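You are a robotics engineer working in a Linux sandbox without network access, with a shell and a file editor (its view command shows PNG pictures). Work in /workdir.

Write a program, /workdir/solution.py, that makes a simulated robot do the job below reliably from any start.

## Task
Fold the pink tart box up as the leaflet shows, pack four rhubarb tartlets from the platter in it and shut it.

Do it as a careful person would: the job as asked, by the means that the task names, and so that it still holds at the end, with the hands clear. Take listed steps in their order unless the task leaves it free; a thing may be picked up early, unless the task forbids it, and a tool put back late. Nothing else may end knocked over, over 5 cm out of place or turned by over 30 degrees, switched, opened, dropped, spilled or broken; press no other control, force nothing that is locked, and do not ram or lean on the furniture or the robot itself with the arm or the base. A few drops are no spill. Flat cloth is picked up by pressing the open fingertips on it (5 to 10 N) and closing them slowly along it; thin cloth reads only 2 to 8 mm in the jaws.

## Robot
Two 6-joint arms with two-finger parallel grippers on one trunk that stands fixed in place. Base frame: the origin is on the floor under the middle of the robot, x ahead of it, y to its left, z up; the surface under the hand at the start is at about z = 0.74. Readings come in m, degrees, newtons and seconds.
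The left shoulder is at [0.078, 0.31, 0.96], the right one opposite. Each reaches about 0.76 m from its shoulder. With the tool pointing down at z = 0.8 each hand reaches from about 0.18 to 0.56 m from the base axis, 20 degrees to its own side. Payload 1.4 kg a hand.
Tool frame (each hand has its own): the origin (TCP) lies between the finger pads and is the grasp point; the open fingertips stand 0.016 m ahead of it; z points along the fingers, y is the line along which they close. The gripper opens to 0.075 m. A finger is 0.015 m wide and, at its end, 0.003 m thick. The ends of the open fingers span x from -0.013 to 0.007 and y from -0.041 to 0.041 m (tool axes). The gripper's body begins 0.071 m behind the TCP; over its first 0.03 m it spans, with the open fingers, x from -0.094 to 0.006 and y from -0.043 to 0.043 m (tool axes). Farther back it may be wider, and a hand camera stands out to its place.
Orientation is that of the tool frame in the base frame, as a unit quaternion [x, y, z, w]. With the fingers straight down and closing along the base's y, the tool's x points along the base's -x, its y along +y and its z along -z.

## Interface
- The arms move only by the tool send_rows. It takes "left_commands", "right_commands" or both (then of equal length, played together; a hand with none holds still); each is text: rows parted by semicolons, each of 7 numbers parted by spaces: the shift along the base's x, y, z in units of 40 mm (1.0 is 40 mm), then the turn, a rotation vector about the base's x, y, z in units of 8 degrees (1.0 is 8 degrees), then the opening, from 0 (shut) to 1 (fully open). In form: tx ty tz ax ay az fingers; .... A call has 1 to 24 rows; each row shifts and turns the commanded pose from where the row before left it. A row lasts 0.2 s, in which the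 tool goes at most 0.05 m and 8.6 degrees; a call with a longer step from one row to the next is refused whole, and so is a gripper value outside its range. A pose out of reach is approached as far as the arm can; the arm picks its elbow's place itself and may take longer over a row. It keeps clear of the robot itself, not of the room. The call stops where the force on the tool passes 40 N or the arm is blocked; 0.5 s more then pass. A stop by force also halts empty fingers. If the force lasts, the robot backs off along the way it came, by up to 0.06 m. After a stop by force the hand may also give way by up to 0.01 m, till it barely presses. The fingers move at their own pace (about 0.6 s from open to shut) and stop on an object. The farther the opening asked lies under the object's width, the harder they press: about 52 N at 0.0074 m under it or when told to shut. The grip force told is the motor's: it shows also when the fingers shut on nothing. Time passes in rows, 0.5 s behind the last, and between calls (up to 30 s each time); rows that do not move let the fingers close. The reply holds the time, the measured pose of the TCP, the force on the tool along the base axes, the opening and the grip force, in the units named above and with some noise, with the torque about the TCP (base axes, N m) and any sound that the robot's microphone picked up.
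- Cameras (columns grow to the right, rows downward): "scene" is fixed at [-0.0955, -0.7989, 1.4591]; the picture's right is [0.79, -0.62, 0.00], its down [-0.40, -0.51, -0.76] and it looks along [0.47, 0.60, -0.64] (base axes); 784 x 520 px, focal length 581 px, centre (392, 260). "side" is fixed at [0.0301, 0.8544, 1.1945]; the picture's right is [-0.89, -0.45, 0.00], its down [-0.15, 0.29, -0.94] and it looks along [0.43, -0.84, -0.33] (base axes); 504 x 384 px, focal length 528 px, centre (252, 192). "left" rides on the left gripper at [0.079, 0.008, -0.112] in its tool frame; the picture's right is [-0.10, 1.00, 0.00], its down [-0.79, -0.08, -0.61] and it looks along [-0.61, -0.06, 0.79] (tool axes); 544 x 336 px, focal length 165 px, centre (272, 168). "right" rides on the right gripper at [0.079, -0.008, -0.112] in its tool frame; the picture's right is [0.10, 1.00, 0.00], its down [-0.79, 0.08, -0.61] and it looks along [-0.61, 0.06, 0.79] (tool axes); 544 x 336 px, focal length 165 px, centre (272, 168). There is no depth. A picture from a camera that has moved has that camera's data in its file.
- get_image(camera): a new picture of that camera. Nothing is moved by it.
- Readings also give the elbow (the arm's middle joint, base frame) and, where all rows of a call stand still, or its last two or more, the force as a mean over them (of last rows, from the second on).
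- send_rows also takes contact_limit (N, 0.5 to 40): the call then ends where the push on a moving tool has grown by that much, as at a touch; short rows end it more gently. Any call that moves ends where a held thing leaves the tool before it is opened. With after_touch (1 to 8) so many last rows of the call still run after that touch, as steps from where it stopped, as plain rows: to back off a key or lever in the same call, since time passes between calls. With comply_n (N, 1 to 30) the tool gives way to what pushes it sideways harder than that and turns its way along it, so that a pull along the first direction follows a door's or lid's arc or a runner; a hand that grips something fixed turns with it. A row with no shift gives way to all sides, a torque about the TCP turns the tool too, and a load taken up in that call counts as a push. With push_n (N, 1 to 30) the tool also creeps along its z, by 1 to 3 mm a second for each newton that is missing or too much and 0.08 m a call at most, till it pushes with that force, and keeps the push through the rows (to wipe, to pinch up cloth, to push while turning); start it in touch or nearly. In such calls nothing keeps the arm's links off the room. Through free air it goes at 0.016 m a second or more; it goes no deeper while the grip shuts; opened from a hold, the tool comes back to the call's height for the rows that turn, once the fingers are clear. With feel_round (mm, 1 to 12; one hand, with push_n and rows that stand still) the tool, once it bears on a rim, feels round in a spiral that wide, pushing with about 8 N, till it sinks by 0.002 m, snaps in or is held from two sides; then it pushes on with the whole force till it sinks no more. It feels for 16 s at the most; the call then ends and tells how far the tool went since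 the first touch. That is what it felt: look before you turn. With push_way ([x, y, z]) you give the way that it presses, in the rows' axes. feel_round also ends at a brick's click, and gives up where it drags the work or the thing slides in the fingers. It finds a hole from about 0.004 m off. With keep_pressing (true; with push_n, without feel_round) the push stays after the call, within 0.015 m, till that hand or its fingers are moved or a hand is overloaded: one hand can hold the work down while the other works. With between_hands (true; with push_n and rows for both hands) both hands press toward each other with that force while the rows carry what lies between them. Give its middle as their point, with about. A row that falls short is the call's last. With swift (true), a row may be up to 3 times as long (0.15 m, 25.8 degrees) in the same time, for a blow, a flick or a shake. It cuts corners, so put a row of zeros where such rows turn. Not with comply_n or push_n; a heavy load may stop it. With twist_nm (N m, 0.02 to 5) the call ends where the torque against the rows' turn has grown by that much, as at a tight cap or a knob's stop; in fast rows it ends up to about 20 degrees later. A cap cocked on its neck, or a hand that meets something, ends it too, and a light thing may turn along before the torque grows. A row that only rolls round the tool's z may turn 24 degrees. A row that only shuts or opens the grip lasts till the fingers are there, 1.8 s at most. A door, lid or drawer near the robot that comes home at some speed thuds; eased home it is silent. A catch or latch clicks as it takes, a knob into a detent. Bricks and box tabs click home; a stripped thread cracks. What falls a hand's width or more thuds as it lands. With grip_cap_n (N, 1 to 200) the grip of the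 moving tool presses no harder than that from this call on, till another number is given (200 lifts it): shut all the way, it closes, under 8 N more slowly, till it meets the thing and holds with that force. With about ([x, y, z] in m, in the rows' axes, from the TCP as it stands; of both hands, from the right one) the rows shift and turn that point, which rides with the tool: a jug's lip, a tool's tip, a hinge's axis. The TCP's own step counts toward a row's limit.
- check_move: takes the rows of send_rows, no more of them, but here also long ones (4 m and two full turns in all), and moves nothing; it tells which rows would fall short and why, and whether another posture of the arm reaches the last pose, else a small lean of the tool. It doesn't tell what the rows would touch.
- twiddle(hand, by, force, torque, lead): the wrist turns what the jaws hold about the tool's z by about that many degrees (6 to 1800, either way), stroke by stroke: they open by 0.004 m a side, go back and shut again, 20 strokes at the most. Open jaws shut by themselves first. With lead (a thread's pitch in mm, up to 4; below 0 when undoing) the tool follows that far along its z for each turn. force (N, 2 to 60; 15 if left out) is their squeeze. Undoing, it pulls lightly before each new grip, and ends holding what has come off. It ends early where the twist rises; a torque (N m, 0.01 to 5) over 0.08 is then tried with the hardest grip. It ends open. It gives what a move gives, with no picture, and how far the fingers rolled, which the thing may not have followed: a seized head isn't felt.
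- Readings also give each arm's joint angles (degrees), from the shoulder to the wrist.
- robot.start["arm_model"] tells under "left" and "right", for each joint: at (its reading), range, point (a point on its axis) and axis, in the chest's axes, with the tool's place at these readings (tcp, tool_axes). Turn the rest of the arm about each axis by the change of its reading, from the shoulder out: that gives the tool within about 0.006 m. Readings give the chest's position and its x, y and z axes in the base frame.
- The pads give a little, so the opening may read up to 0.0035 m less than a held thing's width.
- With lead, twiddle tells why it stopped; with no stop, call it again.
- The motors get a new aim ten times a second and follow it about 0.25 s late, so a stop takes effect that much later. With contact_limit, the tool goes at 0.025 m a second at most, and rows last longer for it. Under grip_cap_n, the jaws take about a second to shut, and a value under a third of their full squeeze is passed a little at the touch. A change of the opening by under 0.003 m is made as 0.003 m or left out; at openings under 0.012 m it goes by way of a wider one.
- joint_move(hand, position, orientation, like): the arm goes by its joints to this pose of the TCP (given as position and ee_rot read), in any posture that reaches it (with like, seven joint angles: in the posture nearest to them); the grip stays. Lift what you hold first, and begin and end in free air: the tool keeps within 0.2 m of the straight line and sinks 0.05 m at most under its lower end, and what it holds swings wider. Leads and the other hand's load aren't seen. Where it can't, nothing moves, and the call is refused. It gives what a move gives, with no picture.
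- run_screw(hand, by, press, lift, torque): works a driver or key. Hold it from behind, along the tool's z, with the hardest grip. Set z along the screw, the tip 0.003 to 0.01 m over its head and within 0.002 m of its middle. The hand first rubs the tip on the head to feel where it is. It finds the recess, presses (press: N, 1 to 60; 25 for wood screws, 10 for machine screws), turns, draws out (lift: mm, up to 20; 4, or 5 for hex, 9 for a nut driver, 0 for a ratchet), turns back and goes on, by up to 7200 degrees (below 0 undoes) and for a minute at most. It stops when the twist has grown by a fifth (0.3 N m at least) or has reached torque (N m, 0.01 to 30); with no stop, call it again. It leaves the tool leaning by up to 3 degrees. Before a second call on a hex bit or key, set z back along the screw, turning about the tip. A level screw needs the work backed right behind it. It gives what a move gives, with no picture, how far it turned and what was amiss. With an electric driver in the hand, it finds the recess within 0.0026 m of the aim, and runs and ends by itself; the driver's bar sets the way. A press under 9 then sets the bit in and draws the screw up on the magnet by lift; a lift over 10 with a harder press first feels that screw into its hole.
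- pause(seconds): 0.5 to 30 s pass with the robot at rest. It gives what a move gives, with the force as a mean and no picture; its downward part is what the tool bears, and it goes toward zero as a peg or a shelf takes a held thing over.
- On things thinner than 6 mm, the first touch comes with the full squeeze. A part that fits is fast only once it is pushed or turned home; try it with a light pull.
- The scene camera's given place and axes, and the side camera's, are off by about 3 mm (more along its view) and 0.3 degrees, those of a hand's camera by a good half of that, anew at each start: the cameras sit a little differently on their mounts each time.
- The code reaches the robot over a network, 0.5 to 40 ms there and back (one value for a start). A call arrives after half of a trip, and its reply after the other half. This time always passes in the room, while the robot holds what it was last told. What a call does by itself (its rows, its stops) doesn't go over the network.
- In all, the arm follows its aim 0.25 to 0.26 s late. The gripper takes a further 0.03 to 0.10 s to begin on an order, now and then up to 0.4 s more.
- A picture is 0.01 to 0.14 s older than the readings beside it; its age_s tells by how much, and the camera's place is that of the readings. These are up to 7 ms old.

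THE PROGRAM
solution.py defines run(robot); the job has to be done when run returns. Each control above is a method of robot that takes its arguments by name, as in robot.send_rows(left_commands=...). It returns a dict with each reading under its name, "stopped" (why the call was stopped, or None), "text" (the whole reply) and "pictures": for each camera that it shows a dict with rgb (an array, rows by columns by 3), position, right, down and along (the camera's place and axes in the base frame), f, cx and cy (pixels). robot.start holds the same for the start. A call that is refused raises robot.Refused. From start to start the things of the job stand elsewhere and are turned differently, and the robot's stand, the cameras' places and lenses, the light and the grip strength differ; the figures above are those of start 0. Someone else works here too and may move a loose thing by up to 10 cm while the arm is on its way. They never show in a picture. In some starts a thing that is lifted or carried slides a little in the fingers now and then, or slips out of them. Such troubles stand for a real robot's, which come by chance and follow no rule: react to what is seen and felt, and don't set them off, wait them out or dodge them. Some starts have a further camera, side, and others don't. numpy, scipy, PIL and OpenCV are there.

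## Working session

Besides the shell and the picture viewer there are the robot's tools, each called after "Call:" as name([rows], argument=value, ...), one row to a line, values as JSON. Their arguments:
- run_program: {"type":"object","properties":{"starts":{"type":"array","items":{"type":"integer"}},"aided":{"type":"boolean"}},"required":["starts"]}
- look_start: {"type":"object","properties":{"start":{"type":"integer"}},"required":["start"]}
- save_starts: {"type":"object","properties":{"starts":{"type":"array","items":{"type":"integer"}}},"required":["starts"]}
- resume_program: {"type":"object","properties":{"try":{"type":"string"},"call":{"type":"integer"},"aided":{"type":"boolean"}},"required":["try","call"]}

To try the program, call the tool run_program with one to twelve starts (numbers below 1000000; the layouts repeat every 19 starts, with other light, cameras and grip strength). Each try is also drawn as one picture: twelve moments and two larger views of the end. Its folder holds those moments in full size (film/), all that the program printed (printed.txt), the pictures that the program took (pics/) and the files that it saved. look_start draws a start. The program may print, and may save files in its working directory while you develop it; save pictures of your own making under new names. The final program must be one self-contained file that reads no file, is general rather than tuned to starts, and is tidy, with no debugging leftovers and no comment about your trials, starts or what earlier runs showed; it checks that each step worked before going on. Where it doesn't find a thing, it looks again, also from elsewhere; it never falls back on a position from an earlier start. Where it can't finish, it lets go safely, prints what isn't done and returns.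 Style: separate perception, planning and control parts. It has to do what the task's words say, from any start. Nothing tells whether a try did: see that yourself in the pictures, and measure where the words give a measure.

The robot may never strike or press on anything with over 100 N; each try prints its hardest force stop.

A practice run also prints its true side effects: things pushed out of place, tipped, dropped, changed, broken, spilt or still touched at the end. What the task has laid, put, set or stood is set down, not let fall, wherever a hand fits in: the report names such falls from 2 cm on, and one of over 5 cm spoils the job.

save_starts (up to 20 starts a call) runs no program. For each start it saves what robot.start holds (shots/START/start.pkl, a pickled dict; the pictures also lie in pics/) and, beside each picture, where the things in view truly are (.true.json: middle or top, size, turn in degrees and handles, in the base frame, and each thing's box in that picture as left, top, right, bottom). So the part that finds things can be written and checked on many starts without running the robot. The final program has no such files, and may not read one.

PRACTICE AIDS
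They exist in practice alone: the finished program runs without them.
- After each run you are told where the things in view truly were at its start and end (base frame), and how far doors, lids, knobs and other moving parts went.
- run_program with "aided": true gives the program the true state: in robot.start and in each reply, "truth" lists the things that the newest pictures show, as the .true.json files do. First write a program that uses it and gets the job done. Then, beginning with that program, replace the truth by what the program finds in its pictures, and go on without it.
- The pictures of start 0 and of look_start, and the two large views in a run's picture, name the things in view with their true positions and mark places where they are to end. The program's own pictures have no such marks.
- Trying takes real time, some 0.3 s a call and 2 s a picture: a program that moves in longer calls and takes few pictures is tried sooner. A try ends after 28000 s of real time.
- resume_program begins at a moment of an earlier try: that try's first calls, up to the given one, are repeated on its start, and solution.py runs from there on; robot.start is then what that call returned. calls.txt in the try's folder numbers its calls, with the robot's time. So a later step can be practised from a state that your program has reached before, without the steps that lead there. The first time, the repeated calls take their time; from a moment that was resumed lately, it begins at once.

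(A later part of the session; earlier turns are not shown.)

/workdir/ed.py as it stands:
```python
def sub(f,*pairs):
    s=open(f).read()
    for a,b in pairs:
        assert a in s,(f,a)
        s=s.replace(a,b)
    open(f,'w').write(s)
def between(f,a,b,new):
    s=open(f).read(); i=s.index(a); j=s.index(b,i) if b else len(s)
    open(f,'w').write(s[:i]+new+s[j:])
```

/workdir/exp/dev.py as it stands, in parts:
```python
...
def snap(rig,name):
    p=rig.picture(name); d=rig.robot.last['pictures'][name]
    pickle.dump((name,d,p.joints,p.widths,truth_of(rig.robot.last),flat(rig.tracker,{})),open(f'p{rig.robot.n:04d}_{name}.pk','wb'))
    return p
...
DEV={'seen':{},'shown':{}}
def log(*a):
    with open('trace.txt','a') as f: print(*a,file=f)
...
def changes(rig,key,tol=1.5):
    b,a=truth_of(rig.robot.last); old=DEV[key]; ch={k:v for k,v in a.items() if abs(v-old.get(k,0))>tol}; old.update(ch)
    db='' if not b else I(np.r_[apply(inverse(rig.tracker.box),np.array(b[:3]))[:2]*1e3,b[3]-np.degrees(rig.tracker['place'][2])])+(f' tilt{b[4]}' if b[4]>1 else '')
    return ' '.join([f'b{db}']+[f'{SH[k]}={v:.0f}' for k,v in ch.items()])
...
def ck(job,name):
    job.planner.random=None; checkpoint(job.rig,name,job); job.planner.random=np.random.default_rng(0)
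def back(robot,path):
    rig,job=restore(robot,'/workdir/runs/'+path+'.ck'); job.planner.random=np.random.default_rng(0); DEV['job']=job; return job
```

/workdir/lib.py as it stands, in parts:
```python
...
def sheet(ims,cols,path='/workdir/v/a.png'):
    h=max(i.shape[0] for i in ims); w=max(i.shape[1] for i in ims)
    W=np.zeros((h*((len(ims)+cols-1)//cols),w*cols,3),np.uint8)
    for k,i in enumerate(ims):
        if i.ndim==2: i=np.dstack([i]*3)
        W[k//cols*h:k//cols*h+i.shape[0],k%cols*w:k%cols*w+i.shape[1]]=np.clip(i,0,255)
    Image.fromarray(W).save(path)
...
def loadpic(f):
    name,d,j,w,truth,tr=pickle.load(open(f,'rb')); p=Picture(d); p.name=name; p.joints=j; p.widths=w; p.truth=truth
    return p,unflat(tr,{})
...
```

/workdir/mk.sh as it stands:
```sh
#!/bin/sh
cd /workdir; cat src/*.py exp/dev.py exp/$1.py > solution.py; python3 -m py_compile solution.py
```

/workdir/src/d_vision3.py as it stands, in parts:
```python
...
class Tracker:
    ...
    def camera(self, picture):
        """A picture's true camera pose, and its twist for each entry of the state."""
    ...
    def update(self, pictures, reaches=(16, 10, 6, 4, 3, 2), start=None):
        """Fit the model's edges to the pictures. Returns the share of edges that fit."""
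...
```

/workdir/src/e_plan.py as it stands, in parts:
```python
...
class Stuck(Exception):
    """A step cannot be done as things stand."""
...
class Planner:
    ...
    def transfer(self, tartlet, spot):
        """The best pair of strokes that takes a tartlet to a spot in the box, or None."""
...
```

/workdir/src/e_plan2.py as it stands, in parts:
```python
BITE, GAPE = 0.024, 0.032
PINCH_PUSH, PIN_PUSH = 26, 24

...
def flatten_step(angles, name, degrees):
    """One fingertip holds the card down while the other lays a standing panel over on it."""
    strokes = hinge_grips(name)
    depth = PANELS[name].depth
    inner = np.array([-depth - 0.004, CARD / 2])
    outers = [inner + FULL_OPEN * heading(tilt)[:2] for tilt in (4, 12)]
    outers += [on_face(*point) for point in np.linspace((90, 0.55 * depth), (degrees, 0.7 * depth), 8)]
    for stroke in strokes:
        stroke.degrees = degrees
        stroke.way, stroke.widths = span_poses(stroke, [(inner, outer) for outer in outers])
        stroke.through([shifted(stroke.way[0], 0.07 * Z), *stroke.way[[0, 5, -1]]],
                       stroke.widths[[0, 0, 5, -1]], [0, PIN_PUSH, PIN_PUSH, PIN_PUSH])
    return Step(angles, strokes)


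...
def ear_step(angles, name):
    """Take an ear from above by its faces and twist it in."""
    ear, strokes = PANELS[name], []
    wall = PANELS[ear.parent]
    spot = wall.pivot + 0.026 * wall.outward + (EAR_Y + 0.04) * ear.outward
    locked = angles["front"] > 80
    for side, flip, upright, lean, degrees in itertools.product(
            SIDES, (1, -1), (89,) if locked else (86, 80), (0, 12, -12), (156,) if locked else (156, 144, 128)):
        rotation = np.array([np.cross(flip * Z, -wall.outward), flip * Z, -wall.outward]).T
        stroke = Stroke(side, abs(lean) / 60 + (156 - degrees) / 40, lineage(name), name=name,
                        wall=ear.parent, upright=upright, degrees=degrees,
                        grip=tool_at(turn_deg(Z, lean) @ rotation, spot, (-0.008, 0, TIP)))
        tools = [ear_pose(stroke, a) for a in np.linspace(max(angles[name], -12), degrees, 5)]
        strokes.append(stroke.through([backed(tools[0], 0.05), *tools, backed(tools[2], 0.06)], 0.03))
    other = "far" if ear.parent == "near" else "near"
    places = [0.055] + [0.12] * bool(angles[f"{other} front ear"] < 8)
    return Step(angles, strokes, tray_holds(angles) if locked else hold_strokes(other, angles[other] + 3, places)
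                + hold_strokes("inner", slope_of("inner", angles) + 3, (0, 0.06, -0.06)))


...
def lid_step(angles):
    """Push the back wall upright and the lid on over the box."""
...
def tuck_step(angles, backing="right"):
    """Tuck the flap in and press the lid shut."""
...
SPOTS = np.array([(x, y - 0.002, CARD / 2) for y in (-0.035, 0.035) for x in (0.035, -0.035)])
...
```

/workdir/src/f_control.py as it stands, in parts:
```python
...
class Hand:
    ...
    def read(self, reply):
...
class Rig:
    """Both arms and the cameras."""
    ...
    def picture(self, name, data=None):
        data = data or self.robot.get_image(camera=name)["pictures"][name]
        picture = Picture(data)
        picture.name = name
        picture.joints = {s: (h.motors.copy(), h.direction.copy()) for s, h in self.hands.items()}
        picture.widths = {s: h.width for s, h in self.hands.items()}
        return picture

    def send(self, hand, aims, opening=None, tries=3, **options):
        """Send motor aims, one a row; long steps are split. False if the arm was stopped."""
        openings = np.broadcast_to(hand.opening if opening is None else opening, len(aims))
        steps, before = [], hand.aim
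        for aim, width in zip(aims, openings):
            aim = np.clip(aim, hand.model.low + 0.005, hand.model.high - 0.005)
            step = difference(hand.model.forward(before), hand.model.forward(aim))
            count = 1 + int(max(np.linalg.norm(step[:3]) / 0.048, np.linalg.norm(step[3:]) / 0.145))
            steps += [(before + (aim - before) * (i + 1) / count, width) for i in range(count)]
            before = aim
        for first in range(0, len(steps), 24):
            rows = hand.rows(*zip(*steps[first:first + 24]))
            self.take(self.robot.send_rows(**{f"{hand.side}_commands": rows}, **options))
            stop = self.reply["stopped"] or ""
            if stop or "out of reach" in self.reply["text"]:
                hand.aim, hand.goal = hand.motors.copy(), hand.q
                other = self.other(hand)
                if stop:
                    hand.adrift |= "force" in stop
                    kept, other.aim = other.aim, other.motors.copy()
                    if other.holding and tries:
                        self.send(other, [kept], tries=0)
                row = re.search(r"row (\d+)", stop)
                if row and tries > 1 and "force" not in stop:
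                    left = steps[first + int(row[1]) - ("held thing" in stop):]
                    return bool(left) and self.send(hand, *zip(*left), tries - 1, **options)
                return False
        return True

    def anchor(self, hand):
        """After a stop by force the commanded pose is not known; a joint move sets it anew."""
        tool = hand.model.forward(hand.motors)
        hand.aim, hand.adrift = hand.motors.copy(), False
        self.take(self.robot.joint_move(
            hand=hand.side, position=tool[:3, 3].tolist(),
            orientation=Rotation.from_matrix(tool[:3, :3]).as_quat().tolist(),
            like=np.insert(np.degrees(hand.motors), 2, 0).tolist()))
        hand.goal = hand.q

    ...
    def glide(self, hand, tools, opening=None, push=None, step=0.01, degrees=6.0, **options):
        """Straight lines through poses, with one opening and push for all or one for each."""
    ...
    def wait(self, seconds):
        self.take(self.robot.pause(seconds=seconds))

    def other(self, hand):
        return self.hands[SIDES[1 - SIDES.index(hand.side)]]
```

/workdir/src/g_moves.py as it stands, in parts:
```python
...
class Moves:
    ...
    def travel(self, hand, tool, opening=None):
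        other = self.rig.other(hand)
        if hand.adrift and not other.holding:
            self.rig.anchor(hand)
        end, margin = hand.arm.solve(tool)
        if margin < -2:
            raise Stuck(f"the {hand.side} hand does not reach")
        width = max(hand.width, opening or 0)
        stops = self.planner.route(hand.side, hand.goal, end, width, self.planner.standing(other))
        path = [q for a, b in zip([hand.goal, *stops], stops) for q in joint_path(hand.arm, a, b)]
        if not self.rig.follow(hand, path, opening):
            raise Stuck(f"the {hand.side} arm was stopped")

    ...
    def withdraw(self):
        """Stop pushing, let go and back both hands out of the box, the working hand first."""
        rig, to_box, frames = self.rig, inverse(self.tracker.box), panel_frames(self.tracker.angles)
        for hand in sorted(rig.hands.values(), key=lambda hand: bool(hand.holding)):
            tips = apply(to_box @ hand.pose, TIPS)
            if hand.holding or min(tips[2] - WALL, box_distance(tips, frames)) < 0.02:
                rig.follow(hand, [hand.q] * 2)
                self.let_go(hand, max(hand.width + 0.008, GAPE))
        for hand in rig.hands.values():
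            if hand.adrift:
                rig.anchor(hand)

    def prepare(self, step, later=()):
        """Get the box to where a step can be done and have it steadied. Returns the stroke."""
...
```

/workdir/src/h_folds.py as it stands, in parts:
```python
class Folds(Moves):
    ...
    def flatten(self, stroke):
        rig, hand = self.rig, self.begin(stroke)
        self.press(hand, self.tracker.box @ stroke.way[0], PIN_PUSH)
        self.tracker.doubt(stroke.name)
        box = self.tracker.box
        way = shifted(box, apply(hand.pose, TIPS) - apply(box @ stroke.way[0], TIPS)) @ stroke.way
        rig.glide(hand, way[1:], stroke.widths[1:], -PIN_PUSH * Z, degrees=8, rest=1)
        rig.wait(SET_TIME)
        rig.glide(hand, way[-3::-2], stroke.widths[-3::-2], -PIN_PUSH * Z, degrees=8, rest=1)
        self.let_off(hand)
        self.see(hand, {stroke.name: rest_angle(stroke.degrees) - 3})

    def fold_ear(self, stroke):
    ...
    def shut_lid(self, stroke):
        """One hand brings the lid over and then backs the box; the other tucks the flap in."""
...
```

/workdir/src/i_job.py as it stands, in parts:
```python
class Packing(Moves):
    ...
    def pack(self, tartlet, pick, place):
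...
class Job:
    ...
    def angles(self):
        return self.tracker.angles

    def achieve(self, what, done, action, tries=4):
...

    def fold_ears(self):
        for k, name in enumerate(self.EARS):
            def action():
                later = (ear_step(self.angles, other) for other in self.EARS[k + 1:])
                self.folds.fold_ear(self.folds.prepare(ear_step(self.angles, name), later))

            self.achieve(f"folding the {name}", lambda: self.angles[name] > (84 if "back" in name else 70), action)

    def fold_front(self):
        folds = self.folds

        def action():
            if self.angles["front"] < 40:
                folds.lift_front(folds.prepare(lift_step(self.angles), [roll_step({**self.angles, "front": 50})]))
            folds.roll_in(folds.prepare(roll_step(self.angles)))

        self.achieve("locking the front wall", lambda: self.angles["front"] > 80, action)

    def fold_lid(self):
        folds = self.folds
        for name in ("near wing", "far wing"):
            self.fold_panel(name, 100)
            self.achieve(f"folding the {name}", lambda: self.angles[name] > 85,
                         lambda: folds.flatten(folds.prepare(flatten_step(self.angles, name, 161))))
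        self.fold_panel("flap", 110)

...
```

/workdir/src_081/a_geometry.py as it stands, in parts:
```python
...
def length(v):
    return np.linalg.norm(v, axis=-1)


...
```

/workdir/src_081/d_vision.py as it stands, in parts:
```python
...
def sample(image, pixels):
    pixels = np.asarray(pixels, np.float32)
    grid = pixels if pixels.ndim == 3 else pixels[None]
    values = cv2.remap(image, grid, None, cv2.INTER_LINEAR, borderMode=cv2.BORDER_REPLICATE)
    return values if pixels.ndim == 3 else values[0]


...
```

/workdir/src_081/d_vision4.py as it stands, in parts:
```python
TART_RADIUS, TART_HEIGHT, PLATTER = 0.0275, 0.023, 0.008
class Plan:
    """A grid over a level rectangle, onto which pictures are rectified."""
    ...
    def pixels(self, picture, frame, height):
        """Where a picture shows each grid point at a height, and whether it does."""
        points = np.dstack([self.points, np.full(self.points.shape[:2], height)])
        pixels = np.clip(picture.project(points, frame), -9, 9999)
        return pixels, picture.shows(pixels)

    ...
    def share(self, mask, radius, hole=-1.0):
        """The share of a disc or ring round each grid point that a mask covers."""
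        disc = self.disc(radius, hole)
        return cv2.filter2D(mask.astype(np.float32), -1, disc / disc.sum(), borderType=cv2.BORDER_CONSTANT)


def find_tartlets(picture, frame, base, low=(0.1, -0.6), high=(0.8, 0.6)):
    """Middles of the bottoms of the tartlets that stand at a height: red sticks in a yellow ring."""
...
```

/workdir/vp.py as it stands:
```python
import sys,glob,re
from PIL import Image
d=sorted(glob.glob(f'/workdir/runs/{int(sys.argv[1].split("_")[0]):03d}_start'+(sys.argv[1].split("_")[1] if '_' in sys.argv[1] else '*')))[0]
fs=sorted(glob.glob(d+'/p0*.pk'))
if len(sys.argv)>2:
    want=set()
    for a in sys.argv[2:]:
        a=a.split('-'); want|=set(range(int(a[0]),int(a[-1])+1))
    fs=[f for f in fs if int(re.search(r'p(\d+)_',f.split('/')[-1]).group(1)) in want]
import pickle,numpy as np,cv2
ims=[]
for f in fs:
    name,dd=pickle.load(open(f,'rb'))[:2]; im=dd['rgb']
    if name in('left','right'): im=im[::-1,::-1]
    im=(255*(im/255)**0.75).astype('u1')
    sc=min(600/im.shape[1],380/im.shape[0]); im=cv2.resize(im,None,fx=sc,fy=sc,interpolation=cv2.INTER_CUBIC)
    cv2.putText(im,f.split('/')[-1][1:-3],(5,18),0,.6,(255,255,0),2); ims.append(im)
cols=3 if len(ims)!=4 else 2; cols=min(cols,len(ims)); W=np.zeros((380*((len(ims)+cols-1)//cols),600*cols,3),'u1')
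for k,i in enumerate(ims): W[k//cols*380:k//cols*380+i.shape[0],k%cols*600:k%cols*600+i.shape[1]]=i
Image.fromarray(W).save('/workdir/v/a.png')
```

Call:
run_program(starts=[16], aided=true)

```text
start 16: the program crashed; ended at 779 s after 412 calls; force stops 2, the hardest at 40 N; side effects: none; picture: runs/082_start16/film.png
truly, at the start (base frame, m): pink tart box middle [0.365, -0.046, 0.741], turned -169.0 degrees; rhubarb tartlet middle [0.386, 0.232, 0.76], turned -79.0 degrees; pink tart box inside top [0.365, -0.047, 0.743], turned -169.0 degrees; rhubarb tartlet middle [0.37, 0.319, 0.76], turned -42.0 degrees; rhubarb tartlet middle [0.294, 0.215, 0.76], turned -5.0 degrees; rhubarb tartlet middle [0.278, 0.302, 0.76], turned 32.0 degrees; pink tart box right front ear middle [0.233, 0.049, 0.741], turned to -0.0 degrees (shut 90.0, open 0.0); pink tart box front wall middle [0.343, 0.069, 0.741], turned to -0.0 degrees (shut 90.0, open 0.0); pink tart box wall top middle [0.338, 0.097, 0.741], turned to -0.0 degrees (shut 90.0, open 0.0); pink tart box inner wall middle [0.333, 0.124, 0.741], turned to 0.0 degrees (shut 90.0, open 0.0); pink tart box right side middle [0.255, -0.066, 0.741], turned to 0.0 degrees (shut 90.0, open 0.0); platter middle [0.332, 0.267, 0.744], turned 101.0 degrees; pink tart box left front ear middle [0.453, 0.09, 0.741], turned to -0.0 degrees (shut 90.0, open 0.0); pink tart box left side middle [0.474, -0.025, 0.741], turned to 0.0 degrees (shut 90.0, open 0.0); pink tart box right back ear middle [0.276, -0.18, 0.741], turned to 0.0 degrees (shut 90.0, open 0.0); pink tart box back wall middle [0.386, -0.161, 0.741], turned to -0.0 degrees (shut 90.0, open 0.0)
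truly, at the end (base frame, m): pink tart box middle [0.389, -0.092, 0.741], turned -165.0 degrees; rhubarb tartlet middle [0.434, -0.117, 0.755], turned -43.0 degrees; pink tart box inside top [0.389, -0.094, 0.743], turned -165.0 degrees; rhubarb tartlet middle [0.386, 0.232, 0.76], turned -79.0 degrees; rhubarb tartlet middle [0.294, 0.215, 0.76], turned -5.0 degrees; rhubarb tartlet middle [0.278, 0.302, 0.76], turned 32.0 degrees; platter middle [0.332, 0.267, 0.744], turned 101.0 degrees; pink tart box lid flap middle [0.452, -0.335, 0.896], turned to 60.0 degrees (shut 90.0, open 0.0); pink tart box right lid wing middle [0.356, -0.294, 0.828], turned to 88.6 degrees (shut 90.0, open 0.0); pink tart box left front ear middle [0.422, 0.008, 0.767], turned to 89.9 degrees (shut 90.0, open 0.0); pink tart box wall top middle [0.366, -0.007, 0.792], turned to 82.7 degrees (shut 90.0, open 0.0); pink tart box front wall middle [0.366, -0.003, 0.767], turned to 89.5 degrees (shut 90.0, open 0.0); pink tart box inner wall middle [0.367, -0.01, 0.768], turned to 96.4 degrees (shut 90.0, open 0.0); pink tart box lid middle [0.439, -0.285, 0.812], turned to 40.6 degrees (shut 90.0, open 0.0); pink tart box right front ear middle [0.311, -0.021, 0.767], turned to 89.9 degrees (shut 90.0, open 0.0); pink tart box right back ear middle [0.354, -0.194, 0.767], turned to 87.0 degrees (shut 90.0, open 0.0)
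truly, parts that move: pink tart box right front ear turns from 90 (shut) to 0 (open) degrees: -0 at the start, -0 to 155.5 on the way, 89.9 at the end; pink tart box front wall turns from 90 (shut) to 0 (open) degrees: -0 at the start, -11.9 to 90.7 on the way, 89.5 at the end; pink tart box wall top turns from 90 (shut) to 0 (open) degrees: -0 at the start, -1.8 to 84 on the way, 82.7 at the end; pink tart box inner wall turns from 90 (shut) to 0 (open) degrees: 0 at the start, -0.3 to 139.7 on the way, 96.4 at the end; pink tart box right side turns from 90 (shut) to 0 (open) degrees: 0 at the start, 0 to 134 on the way, 88.7 at the end; pink tart box left front ear turns from 90 (shut) to 0 (open) degrees: -0 at the start, -0 to 135.8 on the way, 89.9 at the end; pink tart box left side turns from 90 (shut) to 0 (open) degrees: 0 at the start, 0 to 131.7 on the way, 88.7 at the end; pink tart box right back ear turns from 90 (shut) to 0 (open) degrees: 0 at the start, 0 to 152.5 on the way, 87 at the end
17 raise_panel near r0.1 b3,0,1 N=28
27 crease near l0.3 b4,-3,1 N=77
42 raise_panel far r0.1 b-1,-4,1 F=29
52 crease far l0.1 b3,-1,0 F=75
59 move_box b4,-4,0
77 raise_panel inner r0.0 b3,-1,0 in=28
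86 crease inner r0.0 b2,-2,0 in=64
CK fold_sides 86 171
102 fold_ear near back ear r0.0 b3,-3,0 in=66 NB=89
112 fold_ear far back ear r0.0 b2,-2,0 FB=84
121 fold_ear far back ear r0.0 b2,-2,0
138 fold_ear far front ear r0.0 b2,-2,0 N=80 FF=79 in=63
144 move_box b2,-1,0 N=77
folding the near front ear: a finger has landed on the card
152 move_box b3,-3,0
folding the near front ear: a finger has landed on the card
165 move_box b5,2,0
180 fold_ear near front ear l0.0 b3,1,0 NF=90
CK fold_ears 180 351
207 lift_front inner l0.0 b3,1,0 fr=48
218 move_box b3,0,0
248 roll_in front l0.1 b3,0,0 top=83 fr=90 in=96 FF=90 FB=79 N=89 F=89
CK fold_front 248 475
263 raise_panel near wing r0.1 b6,-1,0 NW=32
272 crease near wing r0.0 b6,0,0 NW=54
284 flatten near wing r0.0 b6,-1,0
296 flatten near wing r0.0 b5,-1,-1 NW=89
313 raise_panel far wing r0.0 b0,-3,0 FW=32
322 crease far wing r0.0 b3,-3,0 FW=54
334 flatten far wing r0.0 b2,-1,1 FW=81
345 flatten far wing r0.0 b2,-2,0 FW=93
359 raise_panel flap r0.1 b3,-1,0 flap=32
368 crease flap r0.0 b4,-1,0 flap=60
CK fold_lid 368 685
376 move_box b4,-3,0
390 lift_back flap r0.0 b3,-2,0 tilt2 lid=24
397 raise_back grip r0.1 b3,-1,0 lid=43
CK fold_back 399 751
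410 pack pick l0.0 b3,-1,0 FB=82 bk=7
412 pack pick l0.0 b3,-1,0 lid=41
Traceback (most recent call last):
  File "solution.py", line 2180, in run
    t=np.r_[t,.748]; job.packing.pack(t,*job.planner.transfer(t,sp))
                     ~~~~~~~~~~~~~~~~^^^^^^^^^^^^^^^^^^^^^^^^^^^^^^^
  File "solution.py", line 2162, in g
    try: return f(m,*a,**k)
                ~^^^^^^^^^^
  File "solution.py", line 1952, in pack
    raise Stuck("the tartlet is not where it was")
<run_path>.Stuck: the tartlet is not where it was
```

```bash
cd /workdir; T=runs/082_start16/trace.txt; grep -n '!' $T | cut -c1-170; awk '$1=="=="{n=$2} n>=86 && n<122' $T | grep -v travel | cut -c1-110; echo ...;  awk '$1=="=="{n=$2} n>=138 && n<165' $T | grep -v travel | cut -c1-110
```

```text
36:   ! 36 stopped row 15 (right hand): the arm was blocked (hand on something outside); the commanded pose is now the measured one
152:   ! 153 stopped row 2 (right hand): the force on the tool passed its limit at 40 N (the readings are from after the stop); the commanded pose is now the measured one
251:   ! 245 heard click, click
287:   ! 279 stopped row 5 (right hand): the force on the tool passed its limit at 40 N (the readings are from after the stop); the commanded pose is now the measured one
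== 86 hold inner l0.0 374,-147,9
89 look ('left',) 0.61
90 seize l -3,158,26 d-3,3,0 w31.9 F-2,2,2 g0 b4,-1,0 
91 seize l -2,157,27 d-2,2,0 w2.0 F-2,2,3 g59 b5,-3,0 in=65 
92 hold l -3,157,26 d-3,2,-1 w2.0 F-2,3,4 g59 b5,-3,0 
== 92 fold_ear near back ear r0.0 372,-147,9
94 look ('right',) 0.48
95 fold_ear r -100,-124,13 d-5,-1,-13 w39.7 F0,1,1 g0 b1,-1,0 
96 fold_ear r -90,-125,14 d-2,-1,-12 w2.0 F-3,-3,2 g59 b-1,-1,0 N=87 
98 fold_ear r -73,-60,19 d1,-4,-8 w2.0 F2,0,0 g59 b1,-3,0 NB=152 N=83 
100 fold_ear r -54,-87,17 d-1,-2,-11 w2.0 F-2,-2,2 g59 b1,-3,0 NB=97 N=85 
101 let_go r -61,-87,88 d-3,-2,-10 w32.2 F-1,1,-1 g0 b1,-3,0 NB=89 N=77 
102 look ('right',) 0.71
== 102 fold_ear far back ear r0.0 374,-149,9
104 look ('right',) 0.37
105 fold_ear r 91,-135,13 d-4,-2,-13 w40.0 F0,1,2 g0 b3,0,0 
106 fold_ear r 90,-135,12 d2,-2,-14 w2.0 F4,1,-2 g59 b5,-2,2 F=88 
108 fold_ear r 57,-51,18 d-14,-4,-9 w2.6 F-3,-5,2 g59 b-1,-2,0 FB=143 F=82 
110 fold_ear r 38,-85,19 d-6,-1,-10 w2.0 F3,0,-1 g59 b-1,-2,0 FB=96 
111 let_go r 47,-85,85 d-2,-1,-14 w31.9 F0,0,-2 g0 b-1,-2,0 FB=84 F=76 
112 look ('right',) 0.83
== 112 fold_ear far back ear r0.0 371,-151,8
114 look ('right',) 0.75
115 fold_ear r 46,-95,18 d-4,-2,-11 w40.0 F0,0,2 g0 b1,-3,0 
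116 fold_ear r 46,-94,17 d2,-1,-12 w2.0 F4,0,-1 g59 b1,-3,0 
117 fold_ear r 57,-59,16 d-14,-12,-12 w2.6 F-4,-4,0 g59 b-3,-3,-2 tilt3 in=74 FB=142 fr=-12 bk=3 
119 fold_ear r 41,-88,17 d-3,-4,-12 w2.0 F4,-1,-1 g59 b-2,-4,-1 in=66 FB=96 bk=-0 fr=-0 
120 let_go r 46,-87,86 d-3,-3,-13 w31.9 F0,0,-2 g0 b-1,-5,-1 FB=84 
121 look ('right',) 0.84
122 let_go l -3,190,87 d-1,1,-3 w32.2 F0,0,-1 g0 b2,-2,0 in=64 
123 look ('left',) 0.62
...
== 140 move_box 373,-157,9
143 look ('right',) 0.56
144 seize r -94,-3,14 d-4,-3,-12 w32.2 F1,0,1 g0 b2,-1,0 
145 withdraw r -103,-8,2 d-8,-5,-12 w32.2 F-2,1,9 g0 b1,0,1 
146 let_go r -107,-3,73 d-2,2,-10 w40.0 F2,-1,0 g0 b1,0,1 
149 look ('left', 'right', 'scene') 0.63
== 149 move_box 372,-152,9
151 look ('right',) 0.68
152 seize r -95,-4,13 d-4,-4,-13 w32.2 F1,0,2 g0 b3,-3,0 
   ! 153 stopped row 2 (right hand): the force on the tool passed its limit at 40 N (the readings are from aft
153 withdraw r -102,-8,2 d0,0,0 w32.2 F-2,0,5 g0 b2,-3,0 FAIL
154 let_go r -112,-3,74 d0,6,3 w40.0 F0,-1,-1 g0 b2,-3,0 
155 withdraw r -112,-4,74 d0,0,0 w40.0 F-1,0,0 g0 b2,-3,0 
158 look ('left', 'right', 'scene') 0.60
== 158 move_box 370,-152,9
160 look ('right',) 0.68
161 seize r -91,-3,24 d-1,-3,-3 w32.2 F1,-1,1 g0 b4,-2,1 
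162 seize r -88,-2,24 d2,-2,-3 w2.0 F1,-1,4 g59 b6,-3,0 N=82 
163 move_box r -60,78,23 d0,0,0 w2.0 F-3,-3,4 g59 b19,27,-33 
164 let_go r -97,-1,93 d0,0,0 w31.9 F0,0,-1 g0 b6,0,0 N=77 
165 look ('right',) 0.54
```

```bash
cd /workdir && T=runs/082_start16/trace.txt; awk '$1=="=="{n=$2} (n>=218 && n<248) || (n>=272 && n<296) || (n>=322 && n<345) || n>=376' $T | grep -v travel | cut -c1-110
```

```text
== 218 hold straddle r0.3 366,-94,-9
== 218 hold near l0.4 366,-94,-9
220 look ('left',) 0.35
221 seize l -88,47,33 d-2,1,-2 w31.9 F-1,3,1 g0 b3,0,0 
222 seize l -85,44,35 d1,-1,-1 w2.0 F0,1,1 g59 b6,-2,0 N=91 
223 hold l -85,44,34 d0,-1,-2 w2.0 F-2,1,2 g59 b6,-2,0 
225 look ('right',) 0.48
226 square_up r 15,-91,62 d-2,1,-1 w74.8 F-2,-1,0 g0 b5,-2,0 
226 square_up r 15,-91,62 d0,0,0 w74.8 F-2,-1,0 g0 b5,-2,0 
227 square_up r 0,-93,43 d0,-2,1 w74.5 F1,1,1 g0 b5,-2,0 FB=82 fr=46 F=92 
228 square_up r 0,-94,42 d0,-2,-1 w74.5 F0,0,14 g0 b5,-2,0 
229 let_go l -89,91,86 d-2,1,-3 w31.9 F1,-2,-1 g0 b5,-2,0 top=1 
== 229 roll_in front l0.1 367,-95,-8
231 look ('left',) 0.56
232 roll_in l -47,108,49 d-2,1,-1 w74.8 F-2,1,1 g0 b4,1,1 FF=88 
232 roll_in l -47,108,49 d0,0,0 w74.8 F-2,1,1 g0 b4,1,1 
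233 swing l -49,71,63 d-4,1,-4 w75.1 F-2,4,1 g1 b4,1,1 fr=85 
234 roll_in l -47,76,61 d-2,-5,4 w42.6 F0,2,2 g1 b3,-1,2 tilt4 fr=88 bk=4 
235 roll_in l -47,77,45 d-2,-3,-1 w35.7 F0,2,0 g0 b3,-2,2 top=5 in=86 fr=90 bk=0 FF=90 
236 roll_in l -47,75,40 d-2,-4,-2 w31.9 F-2,4,4 g1 b3,-2,2 top=7 in=104 
237 roll_in l -46,73,32 d-1,-5,1 w31.6 F-2,5,4 g2 b2,-2,2 in=119 
238 roll_in l -45,75,17 d0,-6,2 w24.1 F-3,7,7 g5 b2,-2,2 in=140 top=12 
239 roll_in l -45,80,15 d0,-7,7 w14.2 F-2,6,12 g12 b2,-3,2 in=130 top=39 
240 roll_in l -45,82,14 d0,-5,6 w8.7 F-2,3,10 g42 b2,-3,2 in=125 top=53 
241 seat l -50,80,15 d2,-8,-1 w15.7 F-3,3,8 g0 b2,-2,2 top=45 
242 let_off r 2,-95,42 d1,0,0 w74.2 F-3,1,13 g0 b2,-2,2 
243 let_off r 2,-96,117 d1,-1,0 w74.8 F0,0,-2 g0 b2,-2,2 NB=87 FB=79 F=89 
244 seat l -50,81,15 d2,-7,0 w8.4 F-1,1,7 g54 b2,-4,1 in=123 top=56 
   ! 245 heard click, click
245 seat l -51,82,12 d-1,1,-3 w12.2 F4,-2,5 g0 b2,-5,1 in=96 top=84 N=89 
246 roll_in l -50,83,13 d0,1,1 w32.2 F4,-2,2 g0 b1,-12,1 
247 roll_in l -47,91,66 d-5,3,-6 w40.3 F3,-3,0 g0 b-3,-8,1 
248 look ('left',) 0.33
== 272 flatten near wing r0.0 361,-98,-1
274 look ('right',) 0.57
275 press r -72,-228,12 d3,0,0 w75.1 F0,1,2 g0 b6,-1,0 
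276 press r -74,-228,12 d0,0,0 w75.1 F0,0,1 g0 b6,-1,0 
277 press r -75,-229,4 d1,-1,3 w74.8 F-1,1,10 g0 b5,-1,0 
278 press r -75,-228,4 d-1,1,-1 w74.5 F-3,0,23 g0 b6,-1,0 
   ! 279 stopped row 5 (right hand): the force on the tool passed its limit at 40 N (the readings are from aft
279 flatten r -69,-227,8 d0,0,0 w51.0 F1,0,2 g1 b8,2,1 NW=71 FAIL
281 flatten r -88,-224,10 d-14,5,1 w73.9 F-3,2,28 g0 b30,1,0 NW=54 
282 let_off r -91,-224,11 d-2,0,1 w74.8 F2,0,1 g0 b30,1,0 
283 let_off r -85,-222,84 d3,1,-1 w74.8 F0,1,-2 g0 b30,1,0 
284 look ('right',) 0.69
== 284 flatten near wing r0.0 385,-96,-1
287 look ('right',) 0.58
288 press r -77,-228,12 d-2,0,0 w74.8 F0,0,1 g0 b4,0,0 
288 press r -77,-228,12 d0,0,0 w74.8 F0,0,1 g0 b4,0,0 
289 press r -75,-228,4 d0,0,3 w74.8 F-1,0,6 g0 b4,0,0 
290 press r -76,-227,4 d-1,0,-1 w74.5 F-2,-1,23 g0 b4,0,0 
291 flatten r -48,-226,5 d0,1,0 w21.5 F3,2,24 g0 b3,0,0 NW=154 
293 flatten r -77,-226,9 d-2,1,0 w74.2 F-1,1,24 g0 b3,0,0 NW=89 
294 let_off r -78,-227,9 d-1,-1,1 w74.8 F-3,0,7 g0 b3,0,0 
295 let_off r -75,-226,84 d2,1,0 w75.1 F-1,0,-2 g0 b3,0,0 
296 look ('right',) 0.59
== 322 flatten far wing r0.0 371,-89,-5
324 look ('right',) 0.63
325 press r 75,-226,13 d0,2,1 w74.5 F0,0,1 g0 b2,-3,0 
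326 press r 75,-227,11 d0,0,0 w74.5 F0,1,1 g0 b2,-3,0 
327 press r 76,-227,4 d0,1,3 w74.5 F0,-1,3 g0 b2,-3,0 
328 press r 72,-227,2 d-4,0,-2 w74.2 F3,1,22 g0 b2,-3,0 
329 flatten r 44,-227,1 d0,0,-3 w21.7 F-1,0,22 g0 b1,-2,0 FW=141 
331 flatten r 73,-229,7 d2,-2,0 w73.9 F2,0,22 g0 b1,-2,0 FW=81 
332 let_off r 79,-229,10 d6,0,3 w74.5 F3,-1,1 g0 b1,-2,0 
333 let_off r 72,-228,82 d-1,0,0 w74.5 F0,0,-2 g0 b1,-2,0 
334 look ('right',) 0.53
== 334 flatten far wing r0.0 371,-89,-6
336 look ('right',) 0.51
337 press r 76,-229,11 d0,-1,-1 w74.5 F1,0,1 g0 b2,-2,1 
337 press r 76,-229,11 d0,0,0 w74.5 F1,0,1 g0 b2,-2,1 
338 press r 75,-228,4 d-1,0,3 w74.5 F0,-1,5 g0 b2,-2,1 
339 press r 72,-229,2 d-2,0,-1 w74.2 F2,0,24 g0 b2,-2,1 
340 flatten r 37,-229,-1 d-7,0,-5 w19.4 F-2,1,23 g0 b2,-2,1 FW=158 
342 flatten r 68,-229,6 d-3,0,-1 w74.5 F1,-1,24 g0 b2,-2,1 FW=93 
343 let_off r 73,-229,9 d5,0,3 w74.8 F2,-1,8 g0 b2,-2,1 
344 let_off r 69,-228,82 d0,1,0 w75.1 F1,0,-1 g0 b2,-2,0 
345 look ('right',) 0.53
== 376 hold near l0.2 380,-89,16
378 look ('left',) 0.45
379 seize l -87,61,31 d0,2,1 w31.9 F-1,2,1 g0 b1,-1,1 
380 seize l -87,60,31 d0,2,1 w2.0 F-2,2,2 g59 b4,-1,1 
381 hold l -88,60,30 d-1,2,1 w2.0 F-2,2,4 g59 b4,-1,1 
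== 381 lift_back flap r0.0 384,-90,15
383 look ('right',) 0.66
384 seize r 13,-325,20 d1,-2,3 w39.4 F0,-1,1 g0 b2,-2,1 
385 seize r 13,-323,19 d2,0,2 w2.0 F0,-1,3 g59 b2,-2,1 flap=65 
386 lift_back r 13,-129,216 d1,3,-10 w2.0 F-3,-4,-3 g59 b3,-12,0 tilt2 flap=51 lid=64 
388 lift_back r 12,-299,118 d1,-7,1 w2.0 F-3,0,0 g59 b4,-12,0 tilt2 flap=63 lid=24 
389 let_go r -7,-289,180 d0,2,-5 w49.6 F0,0,-1 g0 b4,-12,0 tilt2 flap=60 
390 look ('right',) 0.66
== 390 raise_back grip r0.1 389,-98,15
392 look ('right',) 0.05
393 push_lid r -53,-64,196 d3,0,6 w0.0 F1,-1,-1 g45 b3,-1,0 tilt2 flap=64 lid=87 
395 push_lid r -58,-264,85 d-2,2,-3 w0.0 F-1,1,0 g46 b3,-1,0 lid=43 flap=60 
396 let_go r -112,-287,122 d1,0,0 w0.0 F0,1,-2 g45 b3,-1,0 
397 look ('right',) 0.13
398 let_go l -98,91,94 d-4,0,-2 w31.9 F0,0,-2 g0 b1,7,0 lid=41 
399 look ('left',) 0.31
== 399 pack pick l0.0 386,-92,15
403 pack l 88,402,16 d-5,1,-2 w75.1 F-1,0,2 g0 b3,-1,0 
404 pack l 92,401,17 d0,0,0 w75.1 F-2,0,2 g0 b3,-1,0 
405 pack l 93,401,17 d1,0,0 w48.4 F-2,-1,0 g4 b3,-1,0 
406 pack l 92,401,78 d0,0,-2 w48.1 F0,-2,-2 g3 b3,-1,0 
407 pack l 41,-39,83 d1,0,2 w48.1 F-2,2,0 g3 b3,-1,0 FB=82 bk=7 
408 look ('left',) 0.23
409 pack l 39,-38,11 d0,2,1 w48.1 F0,0,1 g3 b3,-1,0 
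410 pack l 39,-38,76 d0,1,-4 w65.0 F-1,1,-2 g0 b3,-1,0 
== 410 pack pick l0.0 386,-92,15
```

```bash
cd /workdir && sed -n 30,42p runs/082_start16/trace.txt | cut -c1-120; python3 vp.py 82 392-412 && python3 -c "
from PIL import Image
i=Image.open('/workdir/v/a.png'); i.resize((i.width*3//4,i.height*3//4)).save('/workdir/v/a.png')"
```

```text
30 look ('right',) 0.47
31 press r 107,5,13 d-1,0,3 w74.8 F0,-1,1 g0 b1,-2,1 
32 press r 107,4,9 d0,0,0 w74.8 F0,-1,1 g0 b1,-2,1 
33 press r 109,6,1 d1,1,3 w74.8 F-4,-2,0 g0 b1,-2,1 
34 press r 102,2,-5 d-6,-5,-6 w74.5 F0,-1,24 g0 b1,-2,1 
35 raise_pan r 103,1,-5 d-6,-5,-7 w53.4 F3,0,25 g13 b2,-2,0 
   ! 36 stopped row 15 (right hand): the arm was blocked (hand on something outside); the commanded pose is now the meas
36 raise_pan r 94,0,15 d0,0,0 w51.3 F-1,-2,2 g0 b-5,-4,0 F=16 FAIL
37 raise_pan r 108,5,20 d5,0,-1 w62.9 F-6,-5,10 g0 b5,0,0 
38 clasp r 117,8,1 d6,1,-2 w74.8 F-2,-1,8 g0 b6,0,2 
39 clasp r 94,7,37 d-8,0,-3 w2.9 F3,1,8 g27 b3,-1,1 F=82 
40 raise_pan r 116,9,14 d-4,2,-4 w20.0 F-4,-2,1 g1 b-9,1,2 F=22 
41 raise_pan r 104,5,57 d-4,-1,-15 w75.1 F-1,0,-1 g0 b-9,1,2 F=29 
```

View /workdir/v/a.png

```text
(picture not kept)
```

```bash
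cd /workdir && python3 - <<'E'
from ed import *
sub('src/f_control.py',('hand.adrift |= "force" in stop','hand.adrift = other.adrift = True'),
    ("After a stop by force the commanded","After a stop the commanded"))
sub('src/g_moves.py',("if hand.adrift and not other.holding:","if hand.adrift:"))
sub('src/e_plan2.py',("0.026 * wall.outward","0.03 * wall.outward"),("(156,) if locked else (156, 144, 128)","(159,) if locked else (159, 146, 130)"),("(156 - degrees)","(159 - degrees)"),
    ("PINCH_PUSH, PIN_PUSH = 26, 24","PINCH_PUSH, PIN_PUSH, FLATTEN_PUSH = 26, 24, 15"),("[0, PIN_PUSH, PIN_PUSH, PIN_PUSH]","[0] + [FLATTEN_PUSH] * 3"))
sub('src/h_folds.py',("stroke.way[0], PIN_PUSH)","stroke.way[0], FLATTEN_PUSH)"),
    ("        rig.glide(hand, way[1:], stroke.widths[1:], -PIN_PUSH * Z, degrees=8, rest=1)\n","        if not rig.glide(hand, way[1:], stroke.widths[1:], -FLATTEN_PUSH * Z, step=0.003, rest=1):\n            raise Stuck(\"the push was stopped\")\n"),
    ("-PIN_PUSH * Z, degrees=8, rest=1)\n        self.let_off","-FLATTEN_PUSH * Z, step=0.005, rest=1)\n        self.let_off"))
between('src/i_job.py',"    def fold_ears(self)","    def fold_front",'''    def fold_ears(self, names=EARS, least=70):
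        for k, name in enumerate(names):
            def action():
                later = (ear_step(self.angles, other) for other in names[k + 1:])
                self.folds.fold_ear(self.folds.prepare(ear_step(self.angles, name), later))

            self.achieve(f"folding the {name}", lambda: self.angles[name] > least, action)

''')
sub('src/i_job.py',("    def fold_lid(self):\n        folds = self.folds\n","    def fold_lid(self):\n        folds = self.folds\n        self.fold_ears(self.EARS[:2], 87)\n"))
E
cat t23.py; cat > t25.py <<'E'
exec(open('/workdir/lib.py').read())
ims=[]
for f in ('runs/082_start16/p0412_left.pk','runs/082_start16/p0402_left.pk','runs/080_start16/p0475_left.pk'):
    p,tr=loadpic(f); fr=tr.camera(p)[0]; c=np.array([.33,.26]) if '082' in f else tr['place'][:2]; base=.748 if '082' in f else .743
    print(find_tartlets(p,fr,base,c-.12,c+.12))
    pl=Plan(c-.11,c+.11,0.0006); px,sh=pl.pixels(p,fr,base+TART_HEIGHT); im=sample(p.rgb,px)*sh[...,None]; ims.append(im)
sheet(ims,3)
E
python3 t25.py
```

```text
from lib import *
import time
for s in range(20):
    st=pickle.load(open(f'shots/{s}/start.pkl','rb')); T={}
    for f in glob.glob(f'shots/{s}/pics/*.true.json'):
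        d=json.load(open(f)); d=d if isinstance(d,list) else d['things']
        for t in d:
            if 'tartlet' in t['name']: T[tuple(t['centre'])]=1
    T=np.array(list(T)); out=f'{s} n={len(T)}'
    for cam,d in st['pictures'].items():
        p=Picture(d); t=time.time(); F=find_tartlets(p,p.frame,.748); dt=time.time()-t
        out+=f' | {cam}: '+' '.join('%d,%d'%tuple(1e3*(f-T[length(T-f).argmin()])[:2]) if len(T) else '?' for f in F)
    print(out)
print(dt)
[[0.2751 0.304  0.748 ]
 [0.2901 0.2207 0.748 ]]
[[0.2928 0.2166 0.748 ]
 [0.3709 0.3203 0.748 ]
 [0.282  0.3026 0.748 ]
 [0.3862 0.2338 0.748 ]]
[[ 0.3868 -0.1484  0.743 ]
 [ 0.4783 -0.2025  0.743 ]
 [ 0.4457 -0.1378  0.743 ]]
```

View /workdir/v/a.png

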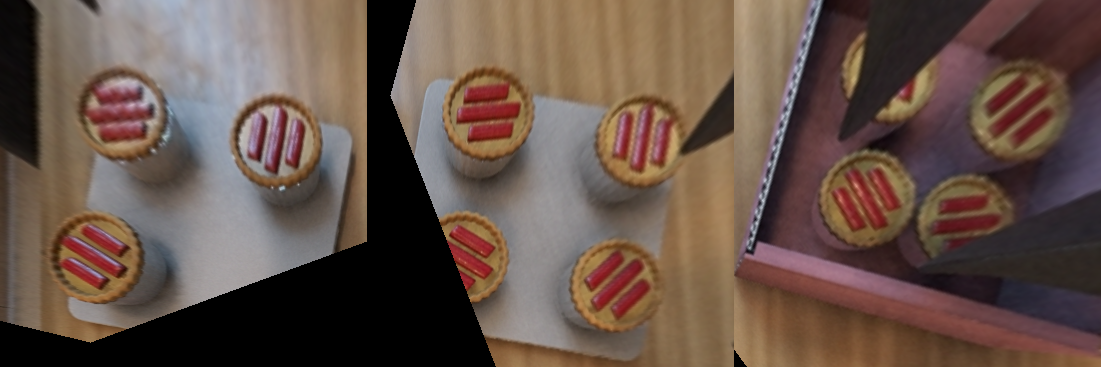

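```bash
cd /workdir && python3 - <<'E'
from ed import *
between('src/d_vision4.py',"def find_tartlets","def tart_distance",'''def find_tartlets(picture, frame, base, low=(0.1, -0.6), high=(0.8, 0.6)):
    """Middles of the bottoms of the tartlets that stand at a height: red sticks in a ring of pastry."""
    plan = Plan(low, high, 0.0015)
    pixels, shown = plan.pixels(picture, frame, base + TART_HEIGHT)
    red, green, blue = np.moveaxis(sample(picture.rgb, pixels).astype(np.float32) + 8, -1, 0)
    fruit = np.clip((red / green - 1.45) / 0.4, 0, 1) * (green - blue < 0.35 * (red - green)) * shown
    pastry = np.clip((green / blue - 1.15) / 0.4, 0, 1) * (red > green) * shown
    sticks, crust = plan.share(fruit, 0.018), plan.share(pastry, 0.0265, 0.0225)
    likely = (sticks - plan.share(fruit, 0.026, 0.022) > 0.15) & (crust > 0.45)
    score = likely * (1 + sticks + crust - 0.7 * plan.share(pastry, 0.0325, 0.0285))
    found = []
    while score.max() > 0:
        centre = plan.points.reshape(-1, 2)[score.argmax()]
        found.append([*centre, base])
        score[length(plan.points - centre) < 0.045] = 0
    return np.reshape(found, (-1, 3))


''')
E
python3 t25.py; python3 t23.py
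```

```text
[[0.2775 0.305  0.748 ]
 [0.3855 0.2345 0.748 ]
 [0.2925 0.218  0.748 ]]
[[0.2925 0.218  0.748 ]
 [0.3705 0.3215 0.748 ]
 [0.3855 0.2345 0.748 ]
 [0.2775 0.305  0.748 ]]
[[ 0.387  -0.1494  0.743 ]
 [ 0.477  -0.2019  0.743 ]
 [ 0.4455 -0.1344  0.743 ]]
0 n=4 | scene: -5,-3 -6,-2 -5,-3 | right: -13,-4 -7,5 | left: -17,-6 -17,-6 -15,-4 -14,-4 | side: -4,0 -3,0 -2,0 -2,0
1 n=4 | scene: 1,0 | right: -14,-29 -8,-21 -15,-25 | left: -10,5 -8,2 -12,2 -12,0 | side: -6,-5
2 n=4 | scene: 0,-4 1,-4 1,-3 | right: 12,13 8,9 14,10 10,5 371,319 | left: 3,-8 3,-5 4,-6 2,-6 | side: -5,-7
3 n=4 | scene: 0,0 1,-1 0,0 1,0 | right:  | left: 11,-7 19,-9 26,-5 14,-4 | side: -2,2 -1,3 -1,2 0,2
4 n=4 | scene: -5,1 -6,1 -5,1 | right: 7,-37 5,-25 223,175 | left: 7,0 9,3 3,4 5,7 | side: 1,0 1,-1 2,0 1,-1
5 n=4 | scene: -3,-12 -3,-11 364,244 | right: -1,2 -4,7 -2,5 -1,6 393,309 | left: 0,-2 -1,-2 -1,-1 -1,-2 | side: 4,1 6,0
6 n=4 | scene: -3,-7 -2,-7 228,235 | right:  | left: 6,-20 11,-24 6,-22 12,-24 | side: -6,2 -7,3 -6,4 -7,4
7 n=4 | scene: 6,-4 5,-4 6,-5 5,-4 | right: -34,5 -28,1 -32,9 -25,5 | left: 10,-3 14,0 6,-2 12,3 | side: -1,1 -1,1 -1,1
8 n=4 | scene: 2,2 4,2 3,3 | right:  | left: 1,33 2,26 | side: -3,7 -1,6 -3,7
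9 n=4 | scene:  | right: -19,-4 -17,-8 -22,-4 -21,-8 | left: -1,-13 0,-12 -1,-15 0,-16 | side: 0,0
10 n=4 | scene:  | right: -31,-30 | left:  | side: 0,12 0,11 0,10
11 n=4 | scene: -3,-5 | right: 8,21 14,27 6,25 12,32 | left: 0,-5 -2,0 2,1 3,-3 | side: 
12 n=4 | scene: -1,5 0,5 0,4 0,4 | right: 1,-4 2,-7 2,-5 1,-4 | left: 17,7 22,7 19,8 20,6 | side: 5,5 5,6 5,5
13 n=4 | scene: -4,-2 -4,-2 -5,-3 -5,-2 | right: 27,7 19,4 21,6 26,5 | left: 2,0 1,-1 1,-2 0,-3 | side: -2,3 -4,4 -2,3 -3,4
14 n=4 | scene: -2,-4 -1,-5 -1,-3 0,-5 | right: 15,19 21,29 30,29 | left: 6,-4 5,-4 9,-6 7,-6 | side: 2,0 3,2 3,0
15 n=4 | scene: 3,-1 3,-2 5,-4 3,-4 | right: -3,-14 | left: -14,4 -11,1 | side: 
16 n=4 | scene: 3,13 | right: -7,-23 -5,-20 -4,-17 | left: 13,12 9,15 14,18 10,23 | side: 0,2 1,2 0,1 0,3
17 n=4 | scene: 2,4 1,2 3,4 3,5 | right: -18,-7 -19,-7 -23,-11 -20,-9 225,276 | left: -6,-6 -1,-7 -2,-16 -9,-12 | side: 1,2 2,2 3,1 2,2
18 n=4 | scene: -1,0 -2,0 -1,0 -1,-1 | right: 9,-52 | left: -13,0 -14,-4 -16,-1 | side: -2,7 -4,8 -3,8 -2,8
19 n=4 | scene: -1,0 -1,1 0,0 -1,1 | right: -18,-20 -6,-17 -13,-24 -11,-9 217,207 | left: -15,-8 -14,-6 -16,-7 -13,-5 | side: 0,1 0,0 -1,3 -1,2
0.10981249809265137
```

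```bash
cd /workdir && cat > exp/e32.py <<'E'
def run(robot):
    job=back(robot,'082_start16/fold_lid'); rig=job.rig
    for n in ('fold_lid','fold_back'):
        getattr(job,n)(); ck(job,n)
    T=[(0.37,0.319),(0.386,0.232),(0.294,0.215),(0.278,0.302)]
    for t,sp in zip(T,SPOTS):
        t=np.r_[t,.748]; job.packing.pack(t,*job.planner.transfer(t,sp))
    ck(job,'packed'); DEV.update(ck=['tuck'],film=['tuck'],cam='side')
    f=job.folds; f.shut_lid(f.prepare(lid_step(job.angles), [tuck_step(job.angles)])); rig.wait(5); snap(rig,'side'); print(changes(rig,'shown',.1))
E
./mk.sh e32 && python3 fake.py | tail -22
```

```text
378 fold_ear far back ear r0.0 b
CK fold_lid 378 26
385 move_box b
395 lift_back flap r0.0 b
399 raise_back grip r0.1 b
CK fold_back 400 83
408 pack pick l0.0 b
415 pack pick l0.0 b
422 pack pick l0.0 b
429 pack pick l0.0 b
CK packed 429 157
CK tuck438 438 179
468 tuck front l0.0 b
468 shut_lid grip r0.1 b
b
cpu 8.2
```

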